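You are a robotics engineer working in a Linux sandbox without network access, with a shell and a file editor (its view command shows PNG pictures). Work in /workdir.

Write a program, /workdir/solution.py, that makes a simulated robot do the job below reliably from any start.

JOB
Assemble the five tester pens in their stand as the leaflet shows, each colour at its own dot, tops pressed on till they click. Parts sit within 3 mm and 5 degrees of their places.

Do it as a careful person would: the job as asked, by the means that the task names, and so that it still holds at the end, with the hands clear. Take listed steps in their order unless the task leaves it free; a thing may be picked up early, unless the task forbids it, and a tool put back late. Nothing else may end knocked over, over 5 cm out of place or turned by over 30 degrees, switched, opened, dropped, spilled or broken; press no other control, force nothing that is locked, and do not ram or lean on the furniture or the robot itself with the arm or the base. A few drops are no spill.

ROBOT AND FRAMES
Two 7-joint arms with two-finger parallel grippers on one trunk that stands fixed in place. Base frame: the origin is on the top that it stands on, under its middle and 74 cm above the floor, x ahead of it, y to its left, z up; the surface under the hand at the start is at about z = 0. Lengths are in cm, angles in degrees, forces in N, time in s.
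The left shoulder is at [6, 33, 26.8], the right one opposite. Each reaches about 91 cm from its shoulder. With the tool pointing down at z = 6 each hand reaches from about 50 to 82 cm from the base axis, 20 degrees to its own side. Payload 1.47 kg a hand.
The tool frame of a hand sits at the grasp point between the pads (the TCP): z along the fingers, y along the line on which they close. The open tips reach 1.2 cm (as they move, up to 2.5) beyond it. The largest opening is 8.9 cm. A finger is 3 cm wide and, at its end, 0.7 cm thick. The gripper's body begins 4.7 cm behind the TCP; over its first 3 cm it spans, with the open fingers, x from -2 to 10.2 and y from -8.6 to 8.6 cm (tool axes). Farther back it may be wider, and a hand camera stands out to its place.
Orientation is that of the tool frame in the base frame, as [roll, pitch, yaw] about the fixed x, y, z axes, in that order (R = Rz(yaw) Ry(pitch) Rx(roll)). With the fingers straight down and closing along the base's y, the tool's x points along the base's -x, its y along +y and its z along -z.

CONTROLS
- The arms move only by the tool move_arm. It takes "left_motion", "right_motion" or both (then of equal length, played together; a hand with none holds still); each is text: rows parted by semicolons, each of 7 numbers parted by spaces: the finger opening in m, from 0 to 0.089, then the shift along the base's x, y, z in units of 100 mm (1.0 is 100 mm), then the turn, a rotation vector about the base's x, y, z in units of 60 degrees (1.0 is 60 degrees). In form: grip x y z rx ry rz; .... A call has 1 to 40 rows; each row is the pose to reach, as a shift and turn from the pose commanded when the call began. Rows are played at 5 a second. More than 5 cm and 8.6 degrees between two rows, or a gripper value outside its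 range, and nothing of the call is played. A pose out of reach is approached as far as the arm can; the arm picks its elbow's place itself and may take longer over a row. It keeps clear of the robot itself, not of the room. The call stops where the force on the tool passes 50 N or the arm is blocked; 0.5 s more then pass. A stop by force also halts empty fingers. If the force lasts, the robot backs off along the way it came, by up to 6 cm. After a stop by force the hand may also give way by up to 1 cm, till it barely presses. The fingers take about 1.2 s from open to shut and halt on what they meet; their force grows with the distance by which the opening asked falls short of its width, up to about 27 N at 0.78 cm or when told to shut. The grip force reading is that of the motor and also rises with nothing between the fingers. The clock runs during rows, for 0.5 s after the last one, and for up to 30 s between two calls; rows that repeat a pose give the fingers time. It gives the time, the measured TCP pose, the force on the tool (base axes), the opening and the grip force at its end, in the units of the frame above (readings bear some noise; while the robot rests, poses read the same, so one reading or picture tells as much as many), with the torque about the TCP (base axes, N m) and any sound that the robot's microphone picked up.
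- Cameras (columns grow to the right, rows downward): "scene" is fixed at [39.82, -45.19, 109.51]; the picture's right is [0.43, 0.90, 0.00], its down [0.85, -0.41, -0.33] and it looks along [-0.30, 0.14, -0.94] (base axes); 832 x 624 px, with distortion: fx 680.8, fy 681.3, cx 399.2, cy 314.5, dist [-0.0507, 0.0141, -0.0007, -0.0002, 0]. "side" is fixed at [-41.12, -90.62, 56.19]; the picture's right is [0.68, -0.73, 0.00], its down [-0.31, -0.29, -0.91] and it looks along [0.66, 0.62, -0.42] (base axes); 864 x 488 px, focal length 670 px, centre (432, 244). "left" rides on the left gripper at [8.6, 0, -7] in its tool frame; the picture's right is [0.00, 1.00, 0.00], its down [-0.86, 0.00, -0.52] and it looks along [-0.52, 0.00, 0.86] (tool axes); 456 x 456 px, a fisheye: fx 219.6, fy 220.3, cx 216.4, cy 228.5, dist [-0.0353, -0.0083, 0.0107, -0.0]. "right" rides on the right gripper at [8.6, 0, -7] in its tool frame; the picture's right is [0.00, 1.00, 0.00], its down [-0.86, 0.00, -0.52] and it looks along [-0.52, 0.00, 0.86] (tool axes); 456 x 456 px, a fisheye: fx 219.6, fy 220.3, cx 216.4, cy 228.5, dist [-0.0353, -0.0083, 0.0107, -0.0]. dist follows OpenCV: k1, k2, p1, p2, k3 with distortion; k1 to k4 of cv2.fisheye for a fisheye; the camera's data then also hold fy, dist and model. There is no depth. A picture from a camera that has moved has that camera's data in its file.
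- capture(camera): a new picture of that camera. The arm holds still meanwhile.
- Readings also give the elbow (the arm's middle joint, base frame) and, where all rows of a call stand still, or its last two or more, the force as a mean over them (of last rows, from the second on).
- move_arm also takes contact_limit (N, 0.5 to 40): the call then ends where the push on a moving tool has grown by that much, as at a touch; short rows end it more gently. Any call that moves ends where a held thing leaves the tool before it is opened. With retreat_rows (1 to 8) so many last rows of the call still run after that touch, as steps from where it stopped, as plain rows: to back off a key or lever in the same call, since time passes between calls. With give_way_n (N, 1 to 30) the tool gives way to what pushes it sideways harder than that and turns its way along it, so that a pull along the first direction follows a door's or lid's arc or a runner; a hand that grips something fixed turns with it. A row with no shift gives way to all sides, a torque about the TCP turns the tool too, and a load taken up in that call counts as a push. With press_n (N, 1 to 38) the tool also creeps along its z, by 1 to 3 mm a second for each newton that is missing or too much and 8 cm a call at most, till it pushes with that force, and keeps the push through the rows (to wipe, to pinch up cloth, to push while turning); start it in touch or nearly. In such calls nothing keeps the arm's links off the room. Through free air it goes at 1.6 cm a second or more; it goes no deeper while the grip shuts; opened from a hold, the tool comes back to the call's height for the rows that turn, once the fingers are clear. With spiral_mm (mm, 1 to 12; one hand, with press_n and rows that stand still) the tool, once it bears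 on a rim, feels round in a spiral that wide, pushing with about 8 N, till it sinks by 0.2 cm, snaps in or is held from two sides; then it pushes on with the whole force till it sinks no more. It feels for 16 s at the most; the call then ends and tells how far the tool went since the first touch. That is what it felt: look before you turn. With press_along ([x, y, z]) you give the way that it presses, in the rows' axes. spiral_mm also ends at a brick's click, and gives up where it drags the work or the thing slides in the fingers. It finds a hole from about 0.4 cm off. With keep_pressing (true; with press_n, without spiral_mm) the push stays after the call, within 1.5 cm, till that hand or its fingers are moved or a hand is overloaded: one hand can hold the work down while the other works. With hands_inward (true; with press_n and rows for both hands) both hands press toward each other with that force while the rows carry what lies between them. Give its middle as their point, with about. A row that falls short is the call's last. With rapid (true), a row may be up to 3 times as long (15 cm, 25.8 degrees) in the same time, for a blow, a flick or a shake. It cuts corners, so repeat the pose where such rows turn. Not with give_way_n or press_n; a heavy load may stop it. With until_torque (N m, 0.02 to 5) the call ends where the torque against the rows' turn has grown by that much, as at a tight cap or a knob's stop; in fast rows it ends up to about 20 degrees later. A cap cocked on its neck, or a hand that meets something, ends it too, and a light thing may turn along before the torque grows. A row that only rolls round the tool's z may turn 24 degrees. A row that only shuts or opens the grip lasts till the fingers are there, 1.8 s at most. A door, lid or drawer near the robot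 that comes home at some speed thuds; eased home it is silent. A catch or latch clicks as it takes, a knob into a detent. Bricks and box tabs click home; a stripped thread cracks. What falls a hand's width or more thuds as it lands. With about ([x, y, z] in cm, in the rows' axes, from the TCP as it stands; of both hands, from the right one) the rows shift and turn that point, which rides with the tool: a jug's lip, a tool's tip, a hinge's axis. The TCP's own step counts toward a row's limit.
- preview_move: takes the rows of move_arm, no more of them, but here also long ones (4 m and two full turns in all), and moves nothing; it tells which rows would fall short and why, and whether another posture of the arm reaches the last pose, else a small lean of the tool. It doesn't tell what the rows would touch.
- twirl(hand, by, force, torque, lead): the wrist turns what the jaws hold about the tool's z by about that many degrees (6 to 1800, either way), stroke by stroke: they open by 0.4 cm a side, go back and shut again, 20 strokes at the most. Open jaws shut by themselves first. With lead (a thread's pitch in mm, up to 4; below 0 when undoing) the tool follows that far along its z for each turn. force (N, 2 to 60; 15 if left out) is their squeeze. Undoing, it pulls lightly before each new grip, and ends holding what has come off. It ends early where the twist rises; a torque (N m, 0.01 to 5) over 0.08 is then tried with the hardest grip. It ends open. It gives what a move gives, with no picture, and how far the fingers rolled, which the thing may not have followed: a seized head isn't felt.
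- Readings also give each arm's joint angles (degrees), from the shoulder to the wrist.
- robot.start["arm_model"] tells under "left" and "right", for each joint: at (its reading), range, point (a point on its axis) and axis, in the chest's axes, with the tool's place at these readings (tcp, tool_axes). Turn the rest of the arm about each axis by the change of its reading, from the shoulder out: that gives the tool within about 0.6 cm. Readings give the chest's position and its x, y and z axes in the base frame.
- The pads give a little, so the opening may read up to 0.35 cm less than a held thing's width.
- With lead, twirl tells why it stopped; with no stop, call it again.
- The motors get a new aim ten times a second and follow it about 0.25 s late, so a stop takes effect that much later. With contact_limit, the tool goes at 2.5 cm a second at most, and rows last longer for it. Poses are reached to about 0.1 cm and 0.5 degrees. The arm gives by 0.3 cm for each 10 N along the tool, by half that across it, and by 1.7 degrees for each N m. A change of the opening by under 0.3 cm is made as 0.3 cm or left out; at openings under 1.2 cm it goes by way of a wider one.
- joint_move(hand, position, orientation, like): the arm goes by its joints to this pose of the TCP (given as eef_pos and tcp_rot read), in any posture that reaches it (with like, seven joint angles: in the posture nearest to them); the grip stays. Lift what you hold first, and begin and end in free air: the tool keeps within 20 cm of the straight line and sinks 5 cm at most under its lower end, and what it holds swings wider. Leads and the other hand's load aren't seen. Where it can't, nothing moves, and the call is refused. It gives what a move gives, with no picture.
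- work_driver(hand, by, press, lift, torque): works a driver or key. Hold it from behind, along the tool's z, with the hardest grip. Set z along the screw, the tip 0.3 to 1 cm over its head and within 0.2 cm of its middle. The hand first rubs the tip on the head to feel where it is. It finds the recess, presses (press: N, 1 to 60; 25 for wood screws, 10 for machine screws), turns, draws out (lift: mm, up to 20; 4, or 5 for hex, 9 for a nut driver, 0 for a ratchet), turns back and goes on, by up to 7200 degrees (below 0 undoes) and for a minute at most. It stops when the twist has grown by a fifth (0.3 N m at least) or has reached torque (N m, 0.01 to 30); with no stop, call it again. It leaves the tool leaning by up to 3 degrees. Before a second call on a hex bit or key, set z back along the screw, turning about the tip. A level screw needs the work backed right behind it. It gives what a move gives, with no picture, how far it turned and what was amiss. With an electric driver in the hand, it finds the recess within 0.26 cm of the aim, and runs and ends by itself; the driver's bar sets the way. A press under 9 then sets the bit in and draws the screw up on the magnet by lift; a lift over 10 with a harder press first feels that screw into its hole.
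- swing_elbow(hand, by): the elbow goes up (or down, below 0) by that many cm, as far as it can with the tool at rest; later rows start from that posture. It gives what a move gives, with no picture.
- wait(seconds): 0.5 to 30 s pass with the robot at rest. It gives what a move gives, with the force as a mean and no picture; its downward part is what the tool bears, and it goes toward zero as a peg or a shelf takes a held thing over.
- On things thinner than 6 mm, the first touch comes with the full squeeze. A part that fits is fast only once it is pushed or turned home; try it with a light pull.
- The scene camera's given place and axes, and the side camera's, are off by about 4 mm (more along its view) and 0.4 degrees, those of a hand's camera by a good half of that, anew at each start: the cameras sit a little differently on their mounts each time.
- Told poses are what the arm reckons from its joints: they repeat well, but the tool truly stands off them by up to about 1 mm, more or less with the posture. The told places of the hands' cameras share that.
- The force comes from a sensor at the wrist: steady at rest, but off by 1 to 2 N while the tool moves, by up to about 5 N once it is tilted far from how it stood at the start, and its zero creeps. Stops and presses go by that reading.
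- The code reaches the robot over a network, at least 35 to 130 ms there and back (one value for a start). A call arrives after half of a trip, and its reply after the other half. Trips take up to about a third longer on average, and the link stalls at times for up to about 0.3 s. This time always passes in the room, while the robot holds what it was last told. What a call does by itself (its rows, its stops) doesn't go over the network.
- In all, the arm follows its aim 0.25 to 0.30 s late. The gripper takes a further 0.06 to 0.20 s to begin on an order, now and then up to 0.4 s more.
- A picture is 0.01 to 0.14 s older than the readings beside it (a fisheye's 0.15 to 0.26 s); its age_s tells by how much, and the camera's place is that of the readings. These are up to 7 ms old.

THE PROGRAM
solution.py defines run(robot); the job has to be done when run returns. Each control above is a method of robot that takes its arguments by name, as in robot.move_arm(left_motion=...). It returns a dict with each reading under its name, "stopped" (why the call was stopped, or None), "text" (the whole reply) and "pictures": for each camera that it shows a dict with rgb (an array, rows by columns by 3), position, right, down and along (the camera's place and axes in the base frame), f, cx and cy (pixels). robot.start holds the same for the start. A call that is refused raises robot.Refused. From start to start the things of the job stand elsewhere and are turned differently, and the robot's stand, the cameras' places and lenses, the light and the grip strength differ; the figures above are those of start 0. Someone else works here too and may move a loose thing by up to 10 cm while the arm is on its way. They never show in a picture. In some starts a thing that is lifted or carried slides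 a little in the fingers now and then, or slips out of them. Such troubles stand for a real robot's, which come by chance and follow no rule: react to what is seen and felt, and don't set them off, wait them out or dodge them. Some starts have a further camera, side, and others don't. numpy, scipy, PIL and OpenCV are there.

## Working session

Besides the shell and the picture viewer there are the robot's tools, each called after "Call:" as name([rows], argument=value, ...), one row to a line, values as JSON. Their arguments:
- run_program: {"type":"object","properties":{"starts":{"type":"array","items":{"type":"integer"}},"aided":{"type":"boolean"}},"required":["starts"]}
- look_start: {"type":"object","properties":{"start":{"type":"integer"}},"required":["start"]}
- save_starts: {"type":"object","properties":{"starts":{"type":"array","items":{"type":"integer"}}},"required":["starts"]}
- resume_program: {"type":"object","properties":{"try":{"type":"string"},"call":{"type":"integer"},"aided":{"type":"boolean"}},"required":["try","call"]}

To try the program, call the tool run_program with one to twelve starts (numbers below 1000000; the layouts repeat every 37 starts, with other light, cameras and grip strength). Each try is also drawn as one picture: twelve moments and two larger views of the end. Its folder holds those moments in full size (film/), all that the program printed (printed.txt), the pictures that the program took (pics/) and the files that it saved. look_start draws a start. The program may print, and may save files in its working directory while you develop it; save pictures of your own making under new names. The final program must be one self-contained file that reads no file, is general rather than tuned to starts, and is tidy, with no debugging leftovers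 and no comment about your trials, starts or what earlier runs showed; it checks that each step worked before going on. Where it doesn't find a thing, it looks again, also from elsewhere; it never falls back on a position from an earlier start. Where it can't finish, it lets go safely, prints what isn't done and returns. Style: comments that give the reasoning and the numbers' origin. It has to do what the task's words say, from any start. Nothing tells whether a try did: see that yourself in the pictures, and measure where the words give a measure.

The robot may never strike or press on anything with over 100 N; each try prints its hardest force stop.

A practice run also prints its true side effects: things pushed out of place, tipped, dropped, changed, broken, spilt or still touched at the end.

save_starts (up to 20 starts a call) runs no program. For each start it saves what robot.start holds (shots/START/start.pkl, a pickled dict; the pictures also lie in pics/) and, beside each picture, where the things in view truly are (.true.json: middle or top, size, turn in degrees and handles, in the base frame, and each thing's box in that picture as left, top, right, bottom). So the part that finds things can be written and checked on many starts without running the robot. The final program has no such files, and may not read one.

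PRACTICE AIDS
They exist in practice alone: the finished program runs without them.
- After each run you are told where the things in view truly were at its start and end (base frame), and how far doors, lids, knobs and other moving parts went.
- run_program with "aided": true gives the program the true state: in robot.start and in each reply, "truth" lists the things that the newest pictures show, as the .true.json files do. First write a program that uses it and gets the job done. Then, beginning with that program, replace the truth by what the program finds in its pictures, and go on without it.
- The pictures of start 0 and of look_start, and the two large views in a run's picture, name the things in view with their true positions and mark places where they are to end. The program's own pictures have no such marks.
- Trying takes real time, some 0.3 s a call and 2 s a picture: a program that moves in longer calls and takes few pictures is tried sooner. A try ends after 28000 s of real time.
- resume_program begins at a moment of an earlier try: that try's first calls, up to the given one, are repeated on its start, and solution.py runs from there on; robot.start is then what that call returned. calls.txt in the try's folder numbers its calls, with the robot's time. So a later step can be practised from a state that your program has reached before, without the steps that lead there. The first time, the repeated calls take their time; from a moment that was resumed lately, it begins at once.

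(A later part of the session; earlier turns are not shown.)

```bash
cd /workdir; cat src/60_seeing.py
```

```text
# ---------------------------------------------------------------- pictures

# What each refill takes from the red, green and blue behind it.
INKS = ((0.86, 0.9, 1), (1, 0.86, 0.26), (0.39, 0.9, 1), (1, 0.62, 0.97), (0.12, 0.54, 1))


def gripper_outline(position, R, opening):
    """Boxes that cover what the gripper hides from its own camera."""
    tip, boxes = finger_reach(opening), [((-1, 0, -9.2), (6.6, 12, 10))]
    for side in (-1, 1):
        boxes += [((0, side * (opening / 2 + 0.7), tip - 2.2), (3.2, 1.5, 4.6)),
                  ((0, side * (opening / 2 + 2.2), tip - 6.0), (3.4, 4.6, 4.6))]
    return [Box(position + R @ centre, R, size) for centre, size in boxes]


class View:
    """A hand camera's picture. `mount` corrects the told camera by a shift and a turn in its own axes,
    and `white` is the colour that the stand has in this camera."""

    def __init__(self, picture, gripper, mount, white):
        self.picture, self.gripper, self.white = picture, gripper, white
        told = np.column_stack([picture[name] for name in ('right', 'down', 'along')])
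        self.place = picture['position'] + told @ mount[:3]
        self.axes = told @ Rotation.from_rotvec(mount[3:], degrees=True).as_matrix()

    def retuned(self, mount, white):
        return View(self.picture, self.gripper, mount, white)

    def rgb(self):
        """With the colour cast taken out, and scaled so that the usual brightness is 1."""
        rgb = self.picture['rgb'] / self.white
        return (rgb / np.median(rgb[40:280, 100:340, 1])).astype(np.float32)

    def evidence(self):
        """For each colour a picture from 0 to 1. In log(red / green) and log(blue / green) the parts lie at: red
        (1.0, 0), orange (0.6, -0.6), green (-0.5, -0.5), blue (-0.3, 0.5); wood is at (0.26, -0.34) at most."""
        rgb = self.rgb
        red, blue = (np.log((rgb[..., k] + 0.05) / (rgb[..., 1] + 0.05)) for k in (0, 2))
        seen = {'red': ramp(np.minimum(red, red + blue), 0.25, 0.6),
                'green': ramp(np.minimum(-red, -blue), 0.1, 0.32),
                'blue': ramp(np.minimum(blue - red, 2 * blue), 0.2, 0.6)}
        seen['orange'] = ramp(np.minimum(red, -blue), 0.32, 0.46) * ramp(rgb[..., 0], 0.4, 0.6) * (1 - seen['red'])
        plain = 1 - np.max(list(seen.values()), 0)
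        around = self.background(31)
        seen['black'] = plain * ramp(rgb.max(2) / np.clip(around.max(2), 0.8, 1.1), 0.72, 0.45)
        seen['white'] = plain * ramp(rgb.min(2) / around.min(2), 1.1, 1.35)
        seen['wood'] = (red - blue) / 0.4
        # Each of the five colours, and a hole, is dark in at least one channel.
        seen['spot'] = ramp(rgb.min(2) / cv2.dilate(cv2.blur(rgb.min(2), (3, 3)), np.ones((17, 17))), 0.85, 0.45)
        return seen

    def inks(self):
        """The same for refills, which are so thin that what lies behind shows through: they are told by how much
        of that they take away in each channel."""
        taken = 1 - self.rgb / self.background(19)
        fits = np.exp((unit(taken) @ unit(INKS).T - 1) / 0.01) + 1e-30
        shares = fits / fits.sum(2, keepdims=True) * ramp(taken.max(2, keepdims=True), 0.15, 0.45)
        return dict(zip(COLOURS, np.moveaxis(shares, 2, 0).astype(np.float32).copy()))

    def background(self, size):
        return cv2.medianBlur(np.clip(self.rgb * 100, 1, 255).astype(np.uint8), size) / np.float32(100)

    def showing(self, colour, kind=None):
        return (self.inks if kind == 'refill' else self.evidence)[colour]

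    def project(self, points):
        lens, ray = self.picture, (points - self.place) @ self.axes
        across = np.hypot(ray[..., 0], ray[..., 1]) + 1e-9
        angle = np.arctan2(across, ray[..., 2])
        bent = angle * np.polyval([*lens['dist'][::-1], 1], angle ** 2)
        # The told centre counts from the corner of the first pixel, arrays from its middle.
        return ray[..., :2] * (bent / across)[..., None] * [lens['f'], lens['fy']] + [lens['cx'], lens['cy']] - 0.5

    def rays(self, pixels):
        lens = self.picture
        flat = (pixels + 0.5 - [lens['cx'], lens['cy']]) / [lens['f'], lens['fy']]
        angle = bent = np.linalg.norm(flat, axis=-1, keepdims=True)
        for _ in range(4):
            angle = bent / np.polyval([*lens['dist'][::-1], 1], angle ** 2)
        return np.concatenate([unit(flat) * np.sin(angle), np.cos(angle)], -1) @ self.axes.T

    def sample(self, image, points):
        pixels = self.project(points).astype(np.float32)
        flat = pixels.reshape(-1, pixels.shape[-2], 2)
        return cv2.remap(image, flat, None, cv2.INTER_LINEAR).reshape(pixels.shape[:-1] + image.shape[2:])

    def sees(self, points, solids=()):
        """The lens is good out to 54 degrees from its axis."""
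        rays = unit(points - self.place)
        visible = rays @ self.axes[:, 2] > np.cos(np.radians(54))
        for solid in [*self.gripper, *solids]:
            toward = solid.centre - self.place
            near = visible & (np.maximum(rays @ toward, 0) ** 2 > toward @ toward - solid.bound ** 2)
            if near.any():
                visible[near] = ~solid.hides(points[near], self.place)
        return visible


def chart(views, colour, points, solids=(), unseen=0.0, kind=None):
    """The evidence for a colour at these points, from all views that see them; near ones count most."""
    total, weights = np.full(points.shape[:-1], unseen * 1e-12), np.full(points.shape[:-1], 1e-12)
    for view in views:
        weight = view.sees(points, solids) / np.sum((points - view.place) ** 2, -1) ** 2
        total += weight * view.sample(view.showing(colour, kind), points)
        weights += weight
    return total / weights


def matches(image, points, pitch, size, pattern, yaws, count=1):
    """The best places (score, point, yaw) of a pattern in a chart whose rows run along y. The pattern gives for
    points of its own frame where the chart should be high and where low; a perfect match scores 1."""
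    high, low = pattern(Place([0, 0, 0], 0).grid(size / 2, size / 2, pitch))
    kernel, scores = (high / high.sum() - low / low.sum()).astype(np.float32), []
    for yaw in yaws:
        turned = cv2.warpAffine(kernel, cv2.getRotationMatrix2D([len(kernel) // 2] * 2, float(yaw), 1), kernel.shape)
        scores.append(cv2.filter2D(image.astype(np.float32), -1, turned))
    best, turns, found = np.max(scores, 0), np.argmax(scores, 0), []
    for _ in range(count):
        at = np.unravel_index(best.argmax(), best.shape)
        found.append((best[at], points[at], yaws[turns[at]]))
        best[np.linalg.norm(points - points[at], axis=-1) < size / 2] = -1
    return found


# ---------------------------------------------------------------- finding the stand and the board

def stand_pattern(points):
    apart = np.linalg.norm(points[..., None, :] - DISCS, axis=-1).min(-1)
    return apart < DISC_RADIUS, (apart > DISC_RADIUS + 0.3) & (np.abs(points) < STAND / 2 - 0.3).all(-1)


def find_stand(views, around, reach):
    """The stand's rough place within `reach` of a point at the height of its top, or None."""
    points = Place(around, 0).grid(reach + 12, reach + 12, 0.2)
    image = chart(views, 'spot', points, unseen=0.4)
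    score, point, yaw = matches(image, points, 0.2, 24, stand_pattern, np.arange(0, 360, 3))[0]
    if score < 0.4:
        return None
    # Turned half round, the pattern nearly fits again; the dots are the row that has colours.
    both = [Place(point, yaw), Place(Place(point, yaw).at(HOLES[2] + DOTS[2]), yaw + 180)]
    return max(both, key=lambda stand: dot_colours(views, stand)[:, 1:].sum())


def dot_colours(views, stand):
    """How much each dot looks like each colour."""
    points = np.array([Place(dot, 0).grid(0.3, 0.3, 0.15) for dot in stand.at(DOTS)])
    return np.column_stack([chart(views, colour, points).mean((1, 2)) for colour in COLOURS])


def disc_pixels(view, stand, solids):
    """The middles of the holes and dots that show plainly near where they should: {number: pixel}."""
    found = {}
    for number, centre in enumerate(stand.at(DISCS)):
        for _ in range(4):
            points = Place(centre, 0).grid(1.3, 1.3, 0.1)
            rgb, apart = view.sample(view.rgb, points), np.linalg.norm(points - centre, axis=-1)
            ground = np.median(rgb[(apart > 1.05) & (apart < 1.3)], 0)
            contrast = ground - np.median(rgb[apart < 0.5], 0) + 1e-6
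            share = ramp((ground - rgb) @ contrast / (contrast @ contrast), 0.25, 0.75) * (apart < 1.15) + 1e-9
            centre = np.tensordot(share, points, 2) / share.sum()
        radius = np.sqrt(share.sum() / np.pi) * 0.1
        if (abs(radius - DISC_RADIUS) < 0.12 and (contrast > 0.4 * ground).any()
                and view.sees(points[apart < 1.0], solids).all()):
            found[number] = view.project(centre)
    return found


def disc_errors(views, pixels, stand):
    """In units of 0.2 px, which is how well a disc's middle is found."""
    return np.concatenate([(view.project(stand.at(DISCS[k])) - pixel) / 0.2
                           for view, found in zip(views, pixels) for k, pixel in found.items()])


def calibrate(views, stand):
    """The camera's mount and the stand's place that fit views from several sides, or None.
    The mount is expected within 0.3 cm and 0.3 degrees of what is told."""
    pixels = []
    for view in views:
        rough = find_stand([view], stand.origin, 3)
        pixels.append(disc_pixels(view, rough, ()) if rough and rough.axes[:, 0] @ stand.axes[:, 0] > 0 else {})
    if sum(len(found) >= 7 for found in pixels) < 3:
        return None

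    def errors(x):
        mounted = [view.retuned(x[:6], view.white) for view in views]
        return np.append(disc_errors(mounted, pixels, stand.moved(x[6:])), x[:6] / 0.3)

    fit = least_squares(errors, np.zeros(10), loss='soft_l1', f_scale=2)
    return (fit.x[:6], stand.moved(fit.x[6:])) if np.median(np.abs(fit.fun)) < 2 else None


def stand_white(views, stand):
    points = stand.grid(3, 11, 0.3)
    return np.median(np.vstack([view.sample(view.picture['rgb'], points)[view.sees(points)] for view in views]), 0)


def locate_stand(view, kit, rough, solids):
    """The stand's exact place near a rough one, from one calibrated view. None unless three discs show there,
    two of them dots of the right colours."""
    pixels = rough and disc_pixels(view, rough, solids)
    if not pixels or len(pixels) < 3:
        return None
    fit = least_squares(lambda x: disc_errors([view], [pixels], rough.moved(np.insert(x, 2, 0))), np.zeros(3),
                        loss='soft_l1', f_scale=2)
    stand = rough.moved(np.insert(fit.x, 2, 0))
    colours = dot_colours([view], stand)[range(5), [COLOURS.index(colour) for colour in kit.order]]
    return stand if np.count_nonzero(colours > 0.4) >= 2 and np.median(np.abs(fit.fun)) < 4 else None


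def board_pattern(points):
    outside = Box([0, 0, 0], np.eye(3), BOARD).distance(points)
    wood = clearance([Box([x, y, 0], np.eye(3), size) for (x, y, _), size in WOOD], points[..., None, :], 0)
    return (outside > 0.5) & (outside < 1.5) | (wood < -0.3), (outside < -0.3) & (wood > 1)


def find_board(views, stand):
    """The board's rough place, or None: a grey plate on a wooden table, with wooden pieces on it."""
    points = Place(stand.origin - (STAND[2] - 1) * UP, 0).grid(55, 55, 0.4)
    image = np.clip(chart(views, 'wood', points, unseen=0.5), 0, 1)
    score, point, yaw = matches(image, points, 0.4, 82, board_pattern, np.arange(0, 360, 2))[0]
    return Place(point - UP, yaw) if score > 0.5 else None


def refine_board(views, kit):
    """Moves the board's model onto the edges between wood and grey. Only edges whose side face is turned away
    from the camera are used, as those are true outlines."""
    for reach in (1.2, 0.8, 0.5, 0.5):
        rows, offsets = [], []
        for box in [kit.plate] + kit.wood:
            for k, sign in itertools.product((0, 1), (-1, 1)):
                normal, half = sign * box.axes[:, k], box.half[1 - k] - 0.3
                edge = (box.centre + box.half[2] * UP + box.half[k] * normal
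                        + np.outer(np.linspace(-half, half, int(half) + 4), box.axes[:, 1 - k]))
                across = edge[:, None] + np.outer(np.linspace(-reach, reach, 15), normal) + 0.02 * UP
                for view in views:
                    wood = view.sample(view.evidence['wood'], across)
                    inner, outer = wood[:, :3].mean(1), wood[:, -3:].mean(1)
                    good = ((np.abs(inner - outer) > 0.6) & view.sees(across, kit.solids).all(1)
                            & (unit(view.place - edge) @ normal < 0.05))
                    # Edges count less from afar, where a pixel and the arm's own errors are larger.
                    weight = 20 / np.linalg.norm(edge[good] - view.place, axis=1)
                    inside = ramp(wood[good], outer[good, None], inner[good, None]).mean(1)
                    swing = np.radians(np.cross(edge[good] - kit.board.origin, normal)[:, 2])
                    rows.append(weight[:, None] * np.column_stack([np.tile(normal[:2], (len(swing), 1)), swing]))
                    offsets.append(weight * (inside - 0.5) * 2 * reach * 15 / 14)
        rows, offsets = np.vstack(rows), np.concatenate(offsets)
        fit = least_squares(lambda x: np.append(rows @ x - offsets, 0.2 * x), np.zeros(3), loss='soft_l1', f_scale=0.1)
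        kit.board = kit.board.moved(np.insert(fit.x, 2, 0))
    return np.count_nonzero(np.abs(fit.fun) < 0.15)


# ---------------------------------------------------------------- finding parts

def silhouette(part, eye, rays, start, blur):
    """How far the part, from `start` along it, covers each ray with its colour and with its white end."""
    cos, toward = rays @ part.axis, part.tip - eye
    sin = np.sqrt(np.maximum(1 - cos ** 2, 1e-6))
    aside = np.abs(rays @ np.cross(part.axis, toward)) / sin
    along = (rays @ toward * cos - part.axis @ toward) / sin
    covers = []
    for a, b, radius in SHAPES[part.kind]:
        bulge = np.abs(cos) * np.sqrt(np.maximum(radius ** 2 - aside ** 2, 0))
        inside = np.minimum(radius - aside, bulge + np.minimum(along - max(a, start) * sin, b * sin - along))
        covers.append(ramp(inside, -blur, blur) * (b > start))
    white, coloured = covers.pop(), np.max(covers, 0)
    return (np.where(cos < 0, np.minimum(coloured, 1 - white), coloured),
            np.where(cos < 0, white, np.minimum(white, 1 - coloured)))


class Window:
    """The pixels of a view around a part that nothing hides."""

    def __init__(self, view, part, solids, margin):
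        self.view = view
        along = np.linspace(0, part.length, int(3 * part.length))
        free = along[clearance(solids, part.at(along)[:, None], 0) > 0] if part.upright else along
        self.start = free[0] if len(free) else 0.0
        spine = part.at(along[along >= self.start])
        distance = np.linalg.norm(spine - view.place, axis=1)
        self.pixel = distance.mean() / view.picture['f']
        mask, pixels = np.zeros(view.rgb.shape[:2], np.uint8), view.project(spine).round().astype(int)
        for pixel, far in zip(pixels, distance):
            cv2.circle(mask, pixel.tolist(), int((part.radius + margin) * view.picture['f'] / max(far, 5)) + 1, 1, -1)
        rays = view.rays(np.column_stack([columns, rows]))
        depth = distance[np.argmax(rays @ unit(spine - view.place).T, 1)] - 2 * part.radius
        keep = view.sees(view.place + rays * depth[:, None], solids)
        self.rays, self.shown = rays[keep], keep.sum() / max(len(keep), 1)
        self.colour = view.showing(part.colour, part.kind)[rows, columns][keep]
        self.white = view.evidence['white'][rows, columns][keep]

    def cover(self, part, blur=0.0):
        return silhouette(part, self.view.place, self.rays, self.start, max(blur, self.pixel))


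def windows(views, part, solids, margin):
    """Of the views that show a fair share of the part, the three that show it best."""
    found = [Window(view, part, solids, margin) for view in views if view.sees(part.at([0, part.length / 2])).any()]
    return sorted((w for w in found if w.shown > 0.35), key=lambda w: w.pixel / w.shown)[:3]


def likeness(views, part, solids):
    """How well the pictures bear the part out: the overlap (0 to 1) of its outline with its colour, plus up to
    a quarter for a white end that is white. None where no picture shows the place."""
    sums = np.zeros(4)
    for window in windows(views, part, solids, 0.5):
        coloured, white = window.cover(part)
        sums += [np.minimum(coloured, window.colour).sum(), np.maximum(coloured, window.colour).sum(),
                 white @ window.white, white.sum()]
    return sums[0] / sums[1] + 0.25 * sums[2] / (sums[3] + 1) if sums[1] > 10 else None


def fit_part(views, part, solids, spread, axes=np.eye(3)):
    """Moves the part's outline onto its colour. `spread` is how far it may be off, as three shifts and three turns
    in the given axes (0 where it can't). Neighbouring pixels err together, so each is given little weight."""
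    spread, first = np.asarray(spread, float), part
    free, x = np.diag(spread)[spread > 0], np.zeros(np.count_nonzero(spread))
    for margin, blur in ((0.9, 0.4), (0.5, 0.0)):
        near = windows(views, part, solids, margin)

        def errors(x):
            moved = first.moved(x @ free, first.centre, axes)
            return np.concatenate([x] + [(w.cover(moved, blur)[0] - w.colour) * 0.5 for w in near])

        x = least_squares(errors, x, xtol=1e-3, ftol=1e-3, max_nfev=15).x
        part = first.moved(x @ free, first.centre, axes)
    return part


def clutter(views, part, kit):
    """What to take off a lying part's score, as folds, print and other things may look much like it: the share of
    the ground round it that is neither the board nor bare table, or a fifth among the stand's dots."""
    ground = Place(part.centre - part.radius * UP, bearing(part.axis)).grid(part.length / 2 + 2, 2.5, 0.25)
    table = ramp(chart(views, 'wood', ground, unseen=1), 0.4, 0.7)
    bare = np.maximum(table, kit.plate.distance(ground * [1, 1, 0]) < 0.6)
    beside = clearance(part.solids(), ground[..., None, :], 0) > 0.5
    return 0.2 if part.centre[2] > kit.stand.origin[2] else 1 - bare[beside].mean()


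def settle(views, part, kit, solids):
    """Fits a part that stands in a hole or lies, and gives its score with it. A lying one is tried both ways round."""
    if part.upright:
        part = fit_part(views, part, solids, (0.12, 0.12, 0, 0, 0, 0))
        return likeness(views, part, solids) or 0, part
    fits, coloured = [], (SHAPES[part.kind][0][0] + SHAPES[part.kind][-1][0]) / 2
    for fit in (part, kit.lying(*part.key, part.at(2 * coloured - part.length / 2), bearing(-part.axis))):
        for _ in range(2):
            fit = fit_part(views, fit, solids, (1, 1, 0, 0, 0, 20))
            fit = kit.lying(*part.key, fit.centre, bearing(fit.axis))
        fits.append((likeness(views, fit, solids) or 0, fit))
    score, part = max(fits, key=lambda found: found[0])
    return score - clutter(views, part, kit), part


def lying_guesses(views, kind, colour, kit):
    """Where the colour forms a bar of the part's size on the board or the table."""
    part = Part(kind, colour, [0, 0, 0], [1, 0, 0])
    begins, ends = SHAPES[kind][0][0], SHAPES[kind][-1][0]
    ahead = np.array([view.place + 0.3 * view.place[2] * view.axes[:, 2] for view in views])
    points = Place((ahead.max(0) + ahead.min(0)) / 2, 0).grid(*np.ptp(ahead, axis=0)[:2] / 2 + 20, 0.15)
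    points[..., 2] = kit.floor(points) + part.radius + 0.05
    image = chart(views, colour, points, kit.walls, kind=kind)

    def bar(own):
        outside = np.maximum(np.abs(own[..., 0]) - (ends - begins) / 2, np.abs(own[..., 1]) - part.radius)
        return outside < 0, (outside > 0.15) & (outside < 0.7)

    found = matches(image, points, 0.15, ends + 1.6, bar, np.arange(0, 180, 5 if ends > 5 else 12), 5)
    return [kit.lying(kind, colour, point + heading(yaw) * (part.length - begins - ends) / 2, yaw)
            for score, point, yaw in found if score > 0.2]
```

```bash
cd /workdir; cat src/70_bench.py
```

```text
# ---------------------------------------------------------------- knowing where things are

# Scores (see settle) of parts that are there run from 0.55 up, and lie near 0.9 in the open. Holes stay below 0.45;
# a shaded face of the wood can reach 0.7 in a single slanting view.
FOUND, SURELY_FOUND = 0.48, 0.75
# Until the kit is found the arms keep high, and within the room that they start in.
UNSEEN_ROOM = [Surroundings(), wall([1, 0, 0], 55), Box([68, 92, 0], np.eye(3), [100, 100, 400]), wall([0, 1, 0], 62)]
# Places along the board over which the right and the left hand look.
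BOARD_ENDS = (-17, -27, -38), (21, 31)
PARTS = list(itertools.product(SHAPES, COLOURS))


def pen(colour):
    return [(kind, colour) for kind in SHAPES]


class Bench:
    """The kit and the parts as last seen, and the looking that keeps them up to date. Parts go by (kind, colour).
    `unsure` are those to look at closely before reaching for them, `upright` the pens that were stood straight,
    and `doubtful` says that the whole board needs another look."""

    def __init__(self, robot):
        readings = dict(robot.start)
        self.hands = left, right = [Hand(robot, side, readings) for side in ('left', 'right')]
        left.other, right.other = right, left
        self.kit, self.room, self.stand_on_board, self.doubtful = None, UNSEEN_ROOM, None, False
        self.board_home, self.parts, self.last_seen = None, {}, {}
        self.fitted, self.unsure, self.upright = set(), set(), set()

    def things(self, *but):
        """What stands on the board and the table, without the given parts."""
        return self.kit.walls + [solid for key, part in self.parts.items() if key not in but for solid in part.solids()]

    def obstacles(self, *but):
        return self.room + ([self.kit.table, self.kit.plate] + self.things(*but) if self.kit else [])

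    def around(self, part, *but):
        """The obstacles for fingers at this part. What it lies on counts as 0.35 cm lower, as that height is well
        known and the fingertips have to come close to it."""
        floor = 0 if part.upright else part.centre[2] - part.radius + 0.2
        return [Box(solid.centre - 0.35 * UP, solid.axes, 2 * solid.half)
                if isinstance(solid, Box) and solid.centre[2] + solid.half[2] < floor else solid
                for solid in self.obstacles(*but)]

    def lying_near(self, point, reach):
        return [key for key, part in self.parts.items()
                if not part.upright and np.linalg.norm((part.centre - point)[:2]) < reach]

    def go(self, hand, q):
        """One arm works at a time, while the other rests."""
        if not hand.other.parked:
            hand.other.travel(Hand.REST, self.obstacles())
        hand.travel(q, self.obstacles())

    def look_at(self, points, distance, direction=-UP, hands=None, unlike=()):
        """A view of the points along about that direction, if possible with the hand that is at work and with the
        tool turned unlike the given orientations. They show clear of the fingers, above the picture's middle."""
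        points, sight = np.atleast_2d(points), tool_axes([-0.3, 0, 0.95], [1, 0, 0])
        swerves = [np.zeros(3)], [0.35 * heading(a) for a in range(0, 360, 90)]
        for hand, swerve in itertools.product(hands or sorted(self.hands, key=lambda hand: hand.parked), swerves):
            directions = np.repeat(unit(unit(direction) + swerve), 24, 0)
            R = np.array([tool_axes(d, heading(15 * k) + 1e-3 * UP) @ sight.T for k, d in enumerate(directions)])
            eyes = points.mean(0) - distance * directions
            q, cost = hand.postures((eyes - R @ CAMERA_PLACE)[:, None], R, hand.shape() + [0, 0, 0, 1.5],
                                    self.obstacles(), 8)
            hidden = np.array([sum(solid.hides(points, eye).sum() for solid in self.kit.walls) if self.kit else 0
                               for eye in eyes])
            novelty = np.array([min([90] + [angle_between(r, u) for u in unlike]) for r in R])
            cost = cost + np.linalg.norm(q - hand.q, axis=-1) / 150 + (hidden - novelty / 30)[:, None]
            if np.isfinite(cost.min()):
                self.go(hand, q[np.unravel_index(cost.argmin(), cost.shape)])
                return [hand.look()]
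        return []

    def look_along(self, places):
        return [view for y in places for view in self.look_at(self.kit.board.at(np.array([-0.5, y, 0])), 24)]

    def find_kit(self, hand):
        views = []
        for x, y in ((28, -14), (28, 4), (20, -26), (20, 14), (36, -6)):
            views += self.look_at(np.array([x, y, 0]), 44, hands=[hand])
            stand = len(views) > 1 and find_stand(views, [28, -5, BOARD[2] + STAND[2]], 28)
            if stand:
                hand.white = stand_white(views, stand)
                board = find_board([view.retuned(hand.mount, hand.white) for view in views], stand)
                if board:
                    self.kit, self.room = Kit(board, stand, None), room_around(board)
                    return
        raise Trouble('the stand and its board are not to be seen')

    def tune(self, hand):
        """Calibrates the hand's camera on the stand, from above and from both ends with the tool turned each time."""
        views, turns = [], []
        for direction in ([0, 0, -1], [0, 0.6, -1], [0, -0.6, -1], [0, 0, -1], [0.4, 0.3, -1], [-0.4, -0.3, -1]):
            views += self.look_at(self.kit.stand.origin + 0.1 * UP, 20, direction, [hand], turns)
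            turns.append(hand.R)
            found = len(views) >= 4 and calibrate(views, self.kit.stand)
            if found:
                hand.mount, self.kit.stand = found
                hand.white = stand_white(views, self.kit.stand)
                return [view.retuned(hand.mount, hand.white) for view in views]
        raise Trouble('the %s camera could not be calibrated' % hand.side)

    def survey(self):
        self.kit, self.room = None, UNSEEN_ROOM
        for hand in self.hands:
            if hand.position[2] < 33:
                hand.shift((33 - hand.position[2]) * UP)
        self.find_kit(self.hands[1])
        # The tall refills have to be avoided before it is known which is which.
        self.parts = {('refill', colour): self.kit.slots('refill', colour)[k] for k, colour in enumerate(COLOURS)}
        above, views, heights = [], [], []
        for hand, end in zip(self.hands[::-1], BOARD_ENDS):
            above += self.tune(hand)
            heights.append(self.kit.stand.origin[2])
            views += self.look_along(end)
        self.kit.board.origin[2] = np.mean(heights) - STAND[2]
        self.kit.order = [COLOURS[k] for k in dot_colours(above, self.kit.stand).argmax(1)]
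        if len(set(self.kit.order)) < 5 or refine_board(views + above, self.kit) < 200:
            raise Trouble('the kit does not look as the leaflet shows it')
        self.board_home, self.stand_on_board = self.kit.board.origin, self.kit.stand
        self.room, self.parts = room_around(self.kit.board), {}
        self.update(views, PARTS)

    def review(self):
        """Looks over the whole board again. It slides at a push of some 5 N, and takes the stand along."""
        self.find_stand_again()
        views = self.look_along(BOARD_ENDS[1][::-1] + (0,) + BOARD_ENDS[0])
        board, before = self.kit.board, self.stand_on_board
        swing = self.kit.stand.yaw - before.yaw
        origin = self.kit.stand.origin + turn(UP, swing) @ (board.origin - before.origin)
        kits = [Kit(guess, self.kit.stand, self.kit.order) for guess in (board, Place(origin, board.yaw + swing))]
        self.kit = max(kits, key=lambda kit: refine_board(views, kit))
        self.update(views, [key for key in PARTS if key not in self.fitted])
        self.stand_on_board, self.doubtful = self.kit.stand, False

    def update(self, views, keys, least=FOUND):
        """Looks for these parts where they were, then in their slots, then anywhere in view. The best matches
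        claim their places first, and an unsure part claims none. A part is forgotten when its place shows bare."""
        aside = self.unsure.union(keys) - self.fitted
        solids, found = self.things(*aside), []
        taken = [solid for key, part in self.parts.items() if key not in aside for solid in part.solids()]

        def fits(guesses):
            return [settle(views, part, self.kit, solids) for part in guesses
                    if (likeness(views, part, solids) or 0) > 0.15]

        for key in keys:
            before = self.parts.get(key)
            if not views or before and likeness(views, before, solids) is None:
                continue
            if before:
                self.last_seen[key] = self.parts.pop(key).centre
            own = fits([before] if before else [])
            for guess in (lambda: self.kit.slots(*key), lambda: lying_guesses(views, *key, self.kit)):
                if not any(score > (FOUND if part.upright else SURELY_FOUND) for score, part in own):
                    own += fits(guess())
            found += own
        for score, part in sorted(found, key=lambda match: -match[0]):
            spine = part.at(np.linspace(0.2, 0.8, 7) * part.length)
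            free = clearance(taken + ([] if part.upright else self.kit.walls), spine, 0) > 0
            if score > least and free and part.key not in self.parts:
                self.parts[part.key] = part
                taken += part.solids()
                self.room[0].admit(part.centre)
                if part.kind == 'top' and not part.upright:
                    self.unsure.add(part.key)

    def search(self, key):
        """Looks where the part was last and then all along the board and the table before it, from above and from
        both sides. Short of a sure match, the best one of all views is taken. A part that was lost right over its
        own opening and lies nowhere has dropped into that."""
        board, views = self.kit.board, []
        near = self.last_seen.get(key, board.at(np.array(KEPT[key[0]][0]))) * [1, 1, 0]
        for lean, rows in ((0, (0, -14)), (0.5, (0,)), (-0.4, (0,))):
            spots = [board.at(np.array([x, y, 0])) for x in rows for y in range(-42, 43, 14)]
            for spot in sorted([near] + spots, key=lambda spot: np.linalg.norm(spot - near)):
                views += self.look_at(spot + 6 * lean * board.axes[:, 0], 26, lean * board.axes[:, 0] - UP)
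                self.update(views[-1:], [key], SURELY_FOUND)
                if key in self.parts:
                    return
        self.update(views, [key])
        if key not in self.parts:
            if np.hypot(*(near - self.kit.hole(key[1]))[:2]) < 1:
                self.parts[key] = self.kit.fitted(*key)
                self.fitted.add(key)
            raise Trouble('the %s %s is not to be seen' % key[::-1])

    def inspect(self, key):
        """Makes sure of a part's place. Which way round a top lies shows reliably only from about 18 cm."""
        for _ in range(3):
            if key not in self.parts:
                self.search(key)
            part = self.parts[key]
            spine = part.at(np.array([0.1, 0.5, 0.9]) * part.length)
            distance, direction = (24, 0.4 * self.kit.board.axes[:, 1] - UP) if part.upright else (18, -UP)
            self.update(self.look_at(spine, distance, direction), [key])
            if key in self.parts and np.linalg.norm(self.parts[key].centre - part.centre) < 3:
                self.unsure.discard(key)
                return
        raise Trouble('the %s does not show plainly' % part.name)

    def glance(self, hand, part):
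        """The part's exact place as seen from just above it, where the arm's own errors cancel out; None if the
        picture says that it is gone. A thin or standing part scores low from so near."""
        views, solids = [hand.look()], self.things(part.key)
        seen = fit_part(views, part, solids, (0.12, 0.12, 0, 0, 0, 0) if part.upright else (0.2, 0.2, 0, 0, 0, 3))
        score = likeness(views, seen, solids)
        if score is None:
            return part
        there = score > (0.18 if part.upright or part.kind == 'refill' else 0.42)
        return seen if there and np.linalg.norm(seen.centre - part.centre) < 0.6 else None

    def pen_views(self):
        """Views of the pens from the dots' side and from both ends. Each is set right by the stand that it shows,
        which takes out the arm's own errors."""
        views, known = [], self.kit.stand
        for direction in ([0.7, 0, -1], [0.2, -0.45, -1], [0.2, 0.45, -1]):
            for view in self.look_at(known.origin + 5 * UP, 21, known.axes @ direction):
                stand = self.stand_in(view)
                if self.unmoved(stand):
                    swing = known.axes @ stand.axes.T
                    view.place, view.axes = known.origin + swing @ (view.place - stand.origin), swing @ view.axes
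                    views.append(view)
        return views

    def off_seat(self, key, views):
        """How far a fitted part shows off its seat, or None where it doesn't show there."""
        seat, solids = self.kit.fitted(*key), self.things(*pen(key[1]))
        fits = [fit_part(views, seat.placed(seat.tip + rise * UP, UP), solids, (0.3, 0.3, 0.3, 0, 0, 0))
                for rise in (0, 1.2, 2.4)]
        scores = [likeness(views, fit, solids) or 0 for fit in fits]
        return fits[np.argmax(scores)].tip - seat.tip if max(scores) > 0.4 else None

    def stand_in(self, view):
        solids = self.things()[1:] + [solid for hand in self.hands if hand.held for solid in hand.load.solids()]
        return locate_stand(view, self.kit, self.kit.stand, solids)

    def unmoved(self, stand):
        """Places found by one arm differ by up to 0.25 cm from posture to posture."""
        return stand and np.linalg.norm(stand.at(HOLES) - self.kit.stand.at(HOLES), axis=1).max() < 0.35

    def find_stand_again(self, hands=None):
        """Whether the stand has moved. Its place stays as it is if a view bears it out, else is the mean of three."""
        before, found = self.kit.stand, []
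        for direction in ([0.3, 0, -1], [0.3, 0.5, -1], [0.3, -0.5, -1], [0, 0, -1], [0, 0.5, -1], [0, -0.5, -1]):
            for view in self.look_at(before.origin + 0.1 * UP, 26, before.axes @ direction, hands):
                stand = self.stand_in(view) or locate_stand(view, self.kit, find_stand([view], before.origin, 12), ())
                if self.unmoved(stand):
                    return False
                found += [stand] if stand else []
            if len(found) == 3:
                break
        if not found:
            raise Trouble('the stand is not to be seen')
        self.kit.stand = Place(np.mean([stand.origin for stand in found], 0),
                               bearing(sum(stand.axes[:, 0] for stand in found)))
        self.parts.update({key: self.kit.fitted(*key) for key in self.fitted})
        self.doubtful, self.upright = True, set()
        return True
```

```bash
cd /workdir; cat src/80_handling.py
```

```text
# ---------------------------------------------------------------- reaching, taking and moving parts

HOVER = 8.0
# How far each part's tip is taken past its rim: a barrel until its shoulder meets the hole's edge, a refill until
# the fingers are 0.5 cm over the barrel, a top by the length of its spigot.
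DEPTH = {'barrel': 1.8, 'refill': 8.6, 'top': 0.8}
# The cost of a place from which a part can't be fitted. Some chance is added, so that it doesn't come to lie at
# the same one over and over.
NO_PROSPECT = 25


class Option(collections.namedtuple('Option', 'cost hand hold q')):
    """A hand's posture above a hold."""

    @property
    def effort(self):
        """The cost with the way there, and with the other arm's way to its rest."""
        return self.cost + np.linalg.norm(self.q - self.hand.q) / 150 + 1.5 * (not self.hand.other.parked)


def easiest(options):
    return min(options, key=lambda option: option.effort, default=None)


class Handling(Bench):
    """`aimed` are the holds gone to in the present step, and `shunned` those of steps that failed. `prospects` keeps
    for the present step what it would cost to fit a part from each place that it might be laid at."""

    def __init__(self, robot):
        super().__init__(robot)
        self.aimed, self.shunned, self.prospects, self.taken = [], [], {}, None
        self.setbacks, self.laid_out, self.slides = collections.Counter(), set(), 0

    def options(self, hands, holds, rise, solids, way=None):
        """The postures from which a hand can come down by `rise` to one of the holds, and go on along the way."""
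        found, shifts = [], [rise * UP, np.zeros(3)] + ([] if way is None else [way])
        for hand in hands if holds else ():
            positions, R = np.array([hold.position + shifts for hold in holds]), np.array([hold.R for hold in holds])
            q, cost = hand.postures(positions, R, PALM_BALLS, solids, seeds=np.clip(200 // len(holds), 8, 40))
            cost += [[hold.cost + 1.5 * sum(map(hold.resembles, self.shunned))] for hold in holds]
            found += [Option(cost[i, j], hand, holds[i], q[i, j]) for i, j in zip(*np.nonzero(np.isfinite(cost)))]
        return found

    def visit(self, option, what):
        """Brings the option's hand above its hold."""
        if option is None:
            raise Trouble('no hand gets to the ' + what)
        _, hand, hold, q = option
        self.aimed.append(hold)
        if not hand.held:
            hand.set_opening(hold.opening)
        self.go(hand, q)
        self.check_grip(hand)
        return hand, hold

    def fittings(self, hand, held, width):
        """The options for bringing the held part to full depth in its place."""
        kind, colour = held.key
        solids = self.obstacles(held.key, *self.fitted.intersection(pen(colour)))
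        holds = standing_holds(held, self.kit.hole(colour) + (RIM[kind] - DEPTH[kind]) * UP, width)
        return self.options([hand], clear_holds(holds, solids), DEPTH[kind] + 5, solids)

    def placing(self, hand, held, R, width):
        """The best option for laying the held part on a free spot, or None. It may end a little off, so spots away
        from walls are better, and what counts most is that it can be taken for fitting as it then lies."""
        handiest, best = [], None
        for spot in self.kit.spots():
            holds = lying_holds(held, R, self.kit, spot, width)
            if holds and set(self.lying_near(spot, held.length + 2)) <= {held.key}:
                solids = self.around(holds[0].part, held.key)
                narrow = max(0, 5 - clearance(self.kit.walls, (spot + UP)[None], 0))
                options = [option._replace(cost=option.cost + narrow)
                           for option in self.options([hand], clear_holds(holds, solids), HOVER, solids)]
                handiest += filter(None, (easiest(o for o in options if o.hold is hold) for hold in holds))
        for option in sorted(handiest, key=lambda option: option.effort):
            # A prospect of 4 is good enough to stop looking.
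            if best and option.effort + 4 > best.effort:
                break
            part, place = option.hold.part, option.hold.style
            if place not in self.prospects:
                then = self.plan(part, square_holds(part), self.on_to_stand)
                self.prospects[place] = then.cost if then else NO_PROSPECT + hand.random.uniform(0, 4)
            best = easiest(filter(None, (best, option._replace(cost=option.cost + self.prospects[place]))))
        return best

    def on_to_stand(self, starts):
        """Adds to options that hold a part alike what it costs to go on and fit it."""
        hand, hold, q = starts[0].hand, starts[0].hold, np.array([start.q for start in starts])
        onward = np.min([np.full(len(q), np.inf)] + [end.cost + np.linalg.norm(q - end.q, axis=1) / 150
                                                     for end in self.fittings(hand, hold.held, hold.width)], 0)
        return [start._replace(cost=start.cost + more) for start, more in zip(starts, onward)]

    def on_to_spot(self, starts):
        """The easiest of the options if its part can be laid down, and dearer if that leads no further."""
        start = easiest(starts)
        end = self.placing(start.hand, start.hold.held, start.hold.R, start.hold.width)
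        return [start._replace(cost=start.cost + 12 * (end.cost > NO_PROSPECT))] if end else []

    def plan(self, part, holds, onward, bound=np.inf):
        """The best option for taking the part and going onward with it at an effort below the bound, or None."""
        solids, best = self.around(part, part.key), None
        hands = sorted(self.hands, key=lambda hand: hand.parked)
        for hand, group in itertools.product(hands, by_style(clear_holds(holds, solids))):
            bound = best.effort if best else bound
            if Option(group[0].cost, hand, None, hand.q).effort < bound:
                starts = [start for start in self.options([hand], group[:24], HOVER, solids) if start.effort < bound]
                best = easiest(start for start in starts and onward(starts) if start.effort < bound) or best
        return best

    def lower(self, hand, hold):
        """Comes down to the hold, the last 2 cm slowly and ready to stop at a touch."""
        hand.reach(hold.position + 2 * UP, hold.R, contact_limit=6)
        hand.aim(np.zeros(3), hold.position + 2 * UP)
        hand.shift(hold.position - hand.position, step=0.4, contact_limit=4)
        if hand.position[2] > hold.position[2] + 0.25:
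            raise Trouble('the fingers met something on their way down')

    def take(self, option, loosely=False):
        """Takes and lifts the option's part. It is looked at once more first, as it may have been moved meanwhile;
        after two setbacks it has been inspected from elsewhere, and that counts for more."""
        hand, hold = self.visit(option, option.hold.part.name)
        part = self.glance(hand, hold.part) or self.setbacks[hold.part.key] >= 2 and hold.part
        if not part:
            raise Trouble('the %s is not where it was' % hold.part.name)
        self.taken = hold = hold.following(part)
        self.unsure.update(set(self.lying_near(part.centre, 5)) if part.kind == 'top' else ())
        self.lower(hand, hold)
        held = part.in_tool(hand.position, hand.R)
        # The full squeeze comes at 0.78 cm under the part's width.
        hand.set_opening(0 if loosely else max(hold.width - 0.9, 0))
        least, most = (0.3, part.length + 0.4) if loosely else (hold.width - 0.35, hold.width + 0.3)
        if not least < hand.width < most:
            width = hand.width
            hand.set_opening(hold.opening)
            raise Trouble('the fingers closed to %.1f cm on the %s' % (width, part.name))
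        hand.grip, hand.heard = (0.55 if loosely else hand.width), ''
        del self.parts[part.key]
        # A move ends early if the part turns between the pads.
        lifted = hand.position + HOVER * UP
        for _ in range(3):
            if not hand.shift(lifted - hand.position)['stopped']:
                break
        hand.held = hold.gripped(held, hand.width)
        self.check_grip(hand)

    def check_grip(self, hand):
        if hand.held and hand.width < hand.grip - 0.25:
            part, hand.held = hand.load, None
            self.last_seen[part.key] = part.centre
            self.unsure.update(self.lying_near(part.centre, 8))
            raise Trouble('the %s slipped from the fingers' % part.name)

    def let_go(self, hand, part, opening, rise):
        hand.set_opening(opening)
        hand.held, self.parts[part.key] = None, part
        hand.shift(rise * UP)

    def set_down(self, option):
        """Lowers the held part to the option's hold until it touches, and leaves it there."""
        hand, hold = self.visit(option, 'place for the part that it holds')
        hand.reach(hold.position + 5 * UP, hold.R, contact_limit=6)
        hand.aim(np.zeros(3), hold.position + 5 * UP)
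        hand.shift(hold.position - 0.1 * UP - hand.position, step=0.3, contact_limit=2.5)
        self.unsure.add(hold.part.key)
        self.let_go(hand, hold.part, max(hold.opening, hand.width + 0.6), HOVER)

    def put_back(self, hand):
        self.set_down(easiest(self.options([hand], [self.taken], HOVER, self.around(self.taken.part))))

    def lay_down(self, hand):
        self.set_down(self.placing(hand, hand.held, self.taken.R, hand.width))

    def move_out(self, key, bound):
        """Lifts a lying part out of a corner and lays it where it can be taken properly."""
        part = self.parts[key]
        option = not part.upright and self.plan(part, loose_holds(part), self.on_to_spot, bound)
        if option:
            self.take(option, loosely=True)
            self.lay_down(option.hand)
            self.laid_out.add(key)
        return bool(option)

    def pushes(self, point, way, depth, solids, staying):
        """The options for pushing at a point: clear of all solids at first, and of those `staying` along the way."""
        holds = clear_holds(clear_holds(pad_pushes(point, way, depth), solids), staying, np.outer((0.33, 0.67, 1), way))
        return self.options(self.hands, [group[0] for group in by_style(holds)], HOVER, solids, way)

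    def push(self, option, way, force):
        """Gives how far the hand got."""
        hand, hold = self.visit(option, 'place to push at')
        self.lower(hand, hold)
        hand.shift(way, step=0.3, contact_limit=force)
        gone = (hand.position - hold.position) @ unit(way)
        hand.shift(-0.3 * unit(way))
        hand.shift(HOVER * UP, contact_limit=8)
        return gone

    def sweep(self, key):
        """Pushes parts that lie too close to each other and to the walls toward a place with room for the fingers,
        2.8 cm round one's middle. It goes 6 cm at a time, since they turn and roll on the way."""
        keys, steps, ways = self.lying_near(self.parts[key].centre, 7), np.arange(2, 24, 0.5), {}
        parts = [self.parts[key] for key in keys]
        for last, direction in itertools.product(parts, heading(self.kit.board.yaw + np.arange(4) * 90)):
            ahead = [part for part in parts if (part.centre - last.centre) @ direction > -0.5
                     and abs(np.cross(part.centre - last.centre, direction)[2]) < 2.8]
            middles = np.array([part.centre for part in ahead]) + steps[:, None, None] * direction
            room = clearance(self.kit.walls + FEET, middles[..., None, :], 0)
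            cost = 0.15 * steps + 4 * np.maximum(0, 2.8 - room.max(1)) + 99 * np.cumsum(room.min(1) < 0.4)
            if cost.min() < 6:
                way = direction * (min(steps[cost.argmin()], 6) + GOOD_GAP)
                point = last.centre + direction * ((last.outline() @ direction).min() - GOOD_GAP)
                option = easiest(self.pushes(point, way, last.radius - FLOOR_GAP, self.around(last),
                                             self.around(last, *(part.key for part in ahead))))
                if option:
                    ways[option.effort + 3 * cost.min()] = option, way, ahead
        if not ways:
            return False
        option, way, ahead = ways[min(ways)]
        self.unsure.update(keys)
        gone = self.push(option, way, 4)
        for part in ahead:
            self.parts[part.key] = part.placed(part.tip + unit(way) * max(gone - GOOD_GAP, 0), part.axis)
        if gone < 1.5:
            raise Trouble('the parts jammed')
        return True

    def slide_board(self, key, within, pushes):
        """Close to its own feet the robot can hardly bring its hands down. A part on the board within so many cm
        of one is brought out by pushing the board away at the refills' block, unless that has been done so often.
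        The board may end 5 cm out of place, so each push is kept short enough to leave it within 4.5 cm."""
        centre, block = self.parts[key].centre, self.kit.wood[1]
        outward = min(((centre - foot.centre) * [1, 1, 0] for foot in FEET), key=np.linalg.norm)
        if self.slides >= pushes or np.linalg.norm(outward) > within or self.kit.plate.distance(centre) > 1:
            return False
        staying = [self.kit.holder] + self.room + [solid for key in self.fitted for solid in self.parts[key].solids()]
        moved = self.kit.board.origin - self.board_home
        for direction in sorted(heading(self.kit.board.yaw + np.array([0, 90, -90])), key=lambda d: -d @ outward)[:2]:
            far = np.sqrt(max(4.5 ** 2 - np.cross(moved, direction)[2] ** 2, 0)) - moved @ direction
            way = direction * (min(far, 4) + 0.6)
            point = block.centre + (block.half[2] - 0.8) * UP
            point -= direction * (np.abs(direction @ block.axes) @ block.half + 0.6)
            option = far > 1 and easiest(self.pushes(point, way, 0.8, self.obstacles(), staying))
            if option:
                self.doubtful, self.slides = True, self.slides + 1
                self.push(option, way, 15)
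                return True
        return False
```

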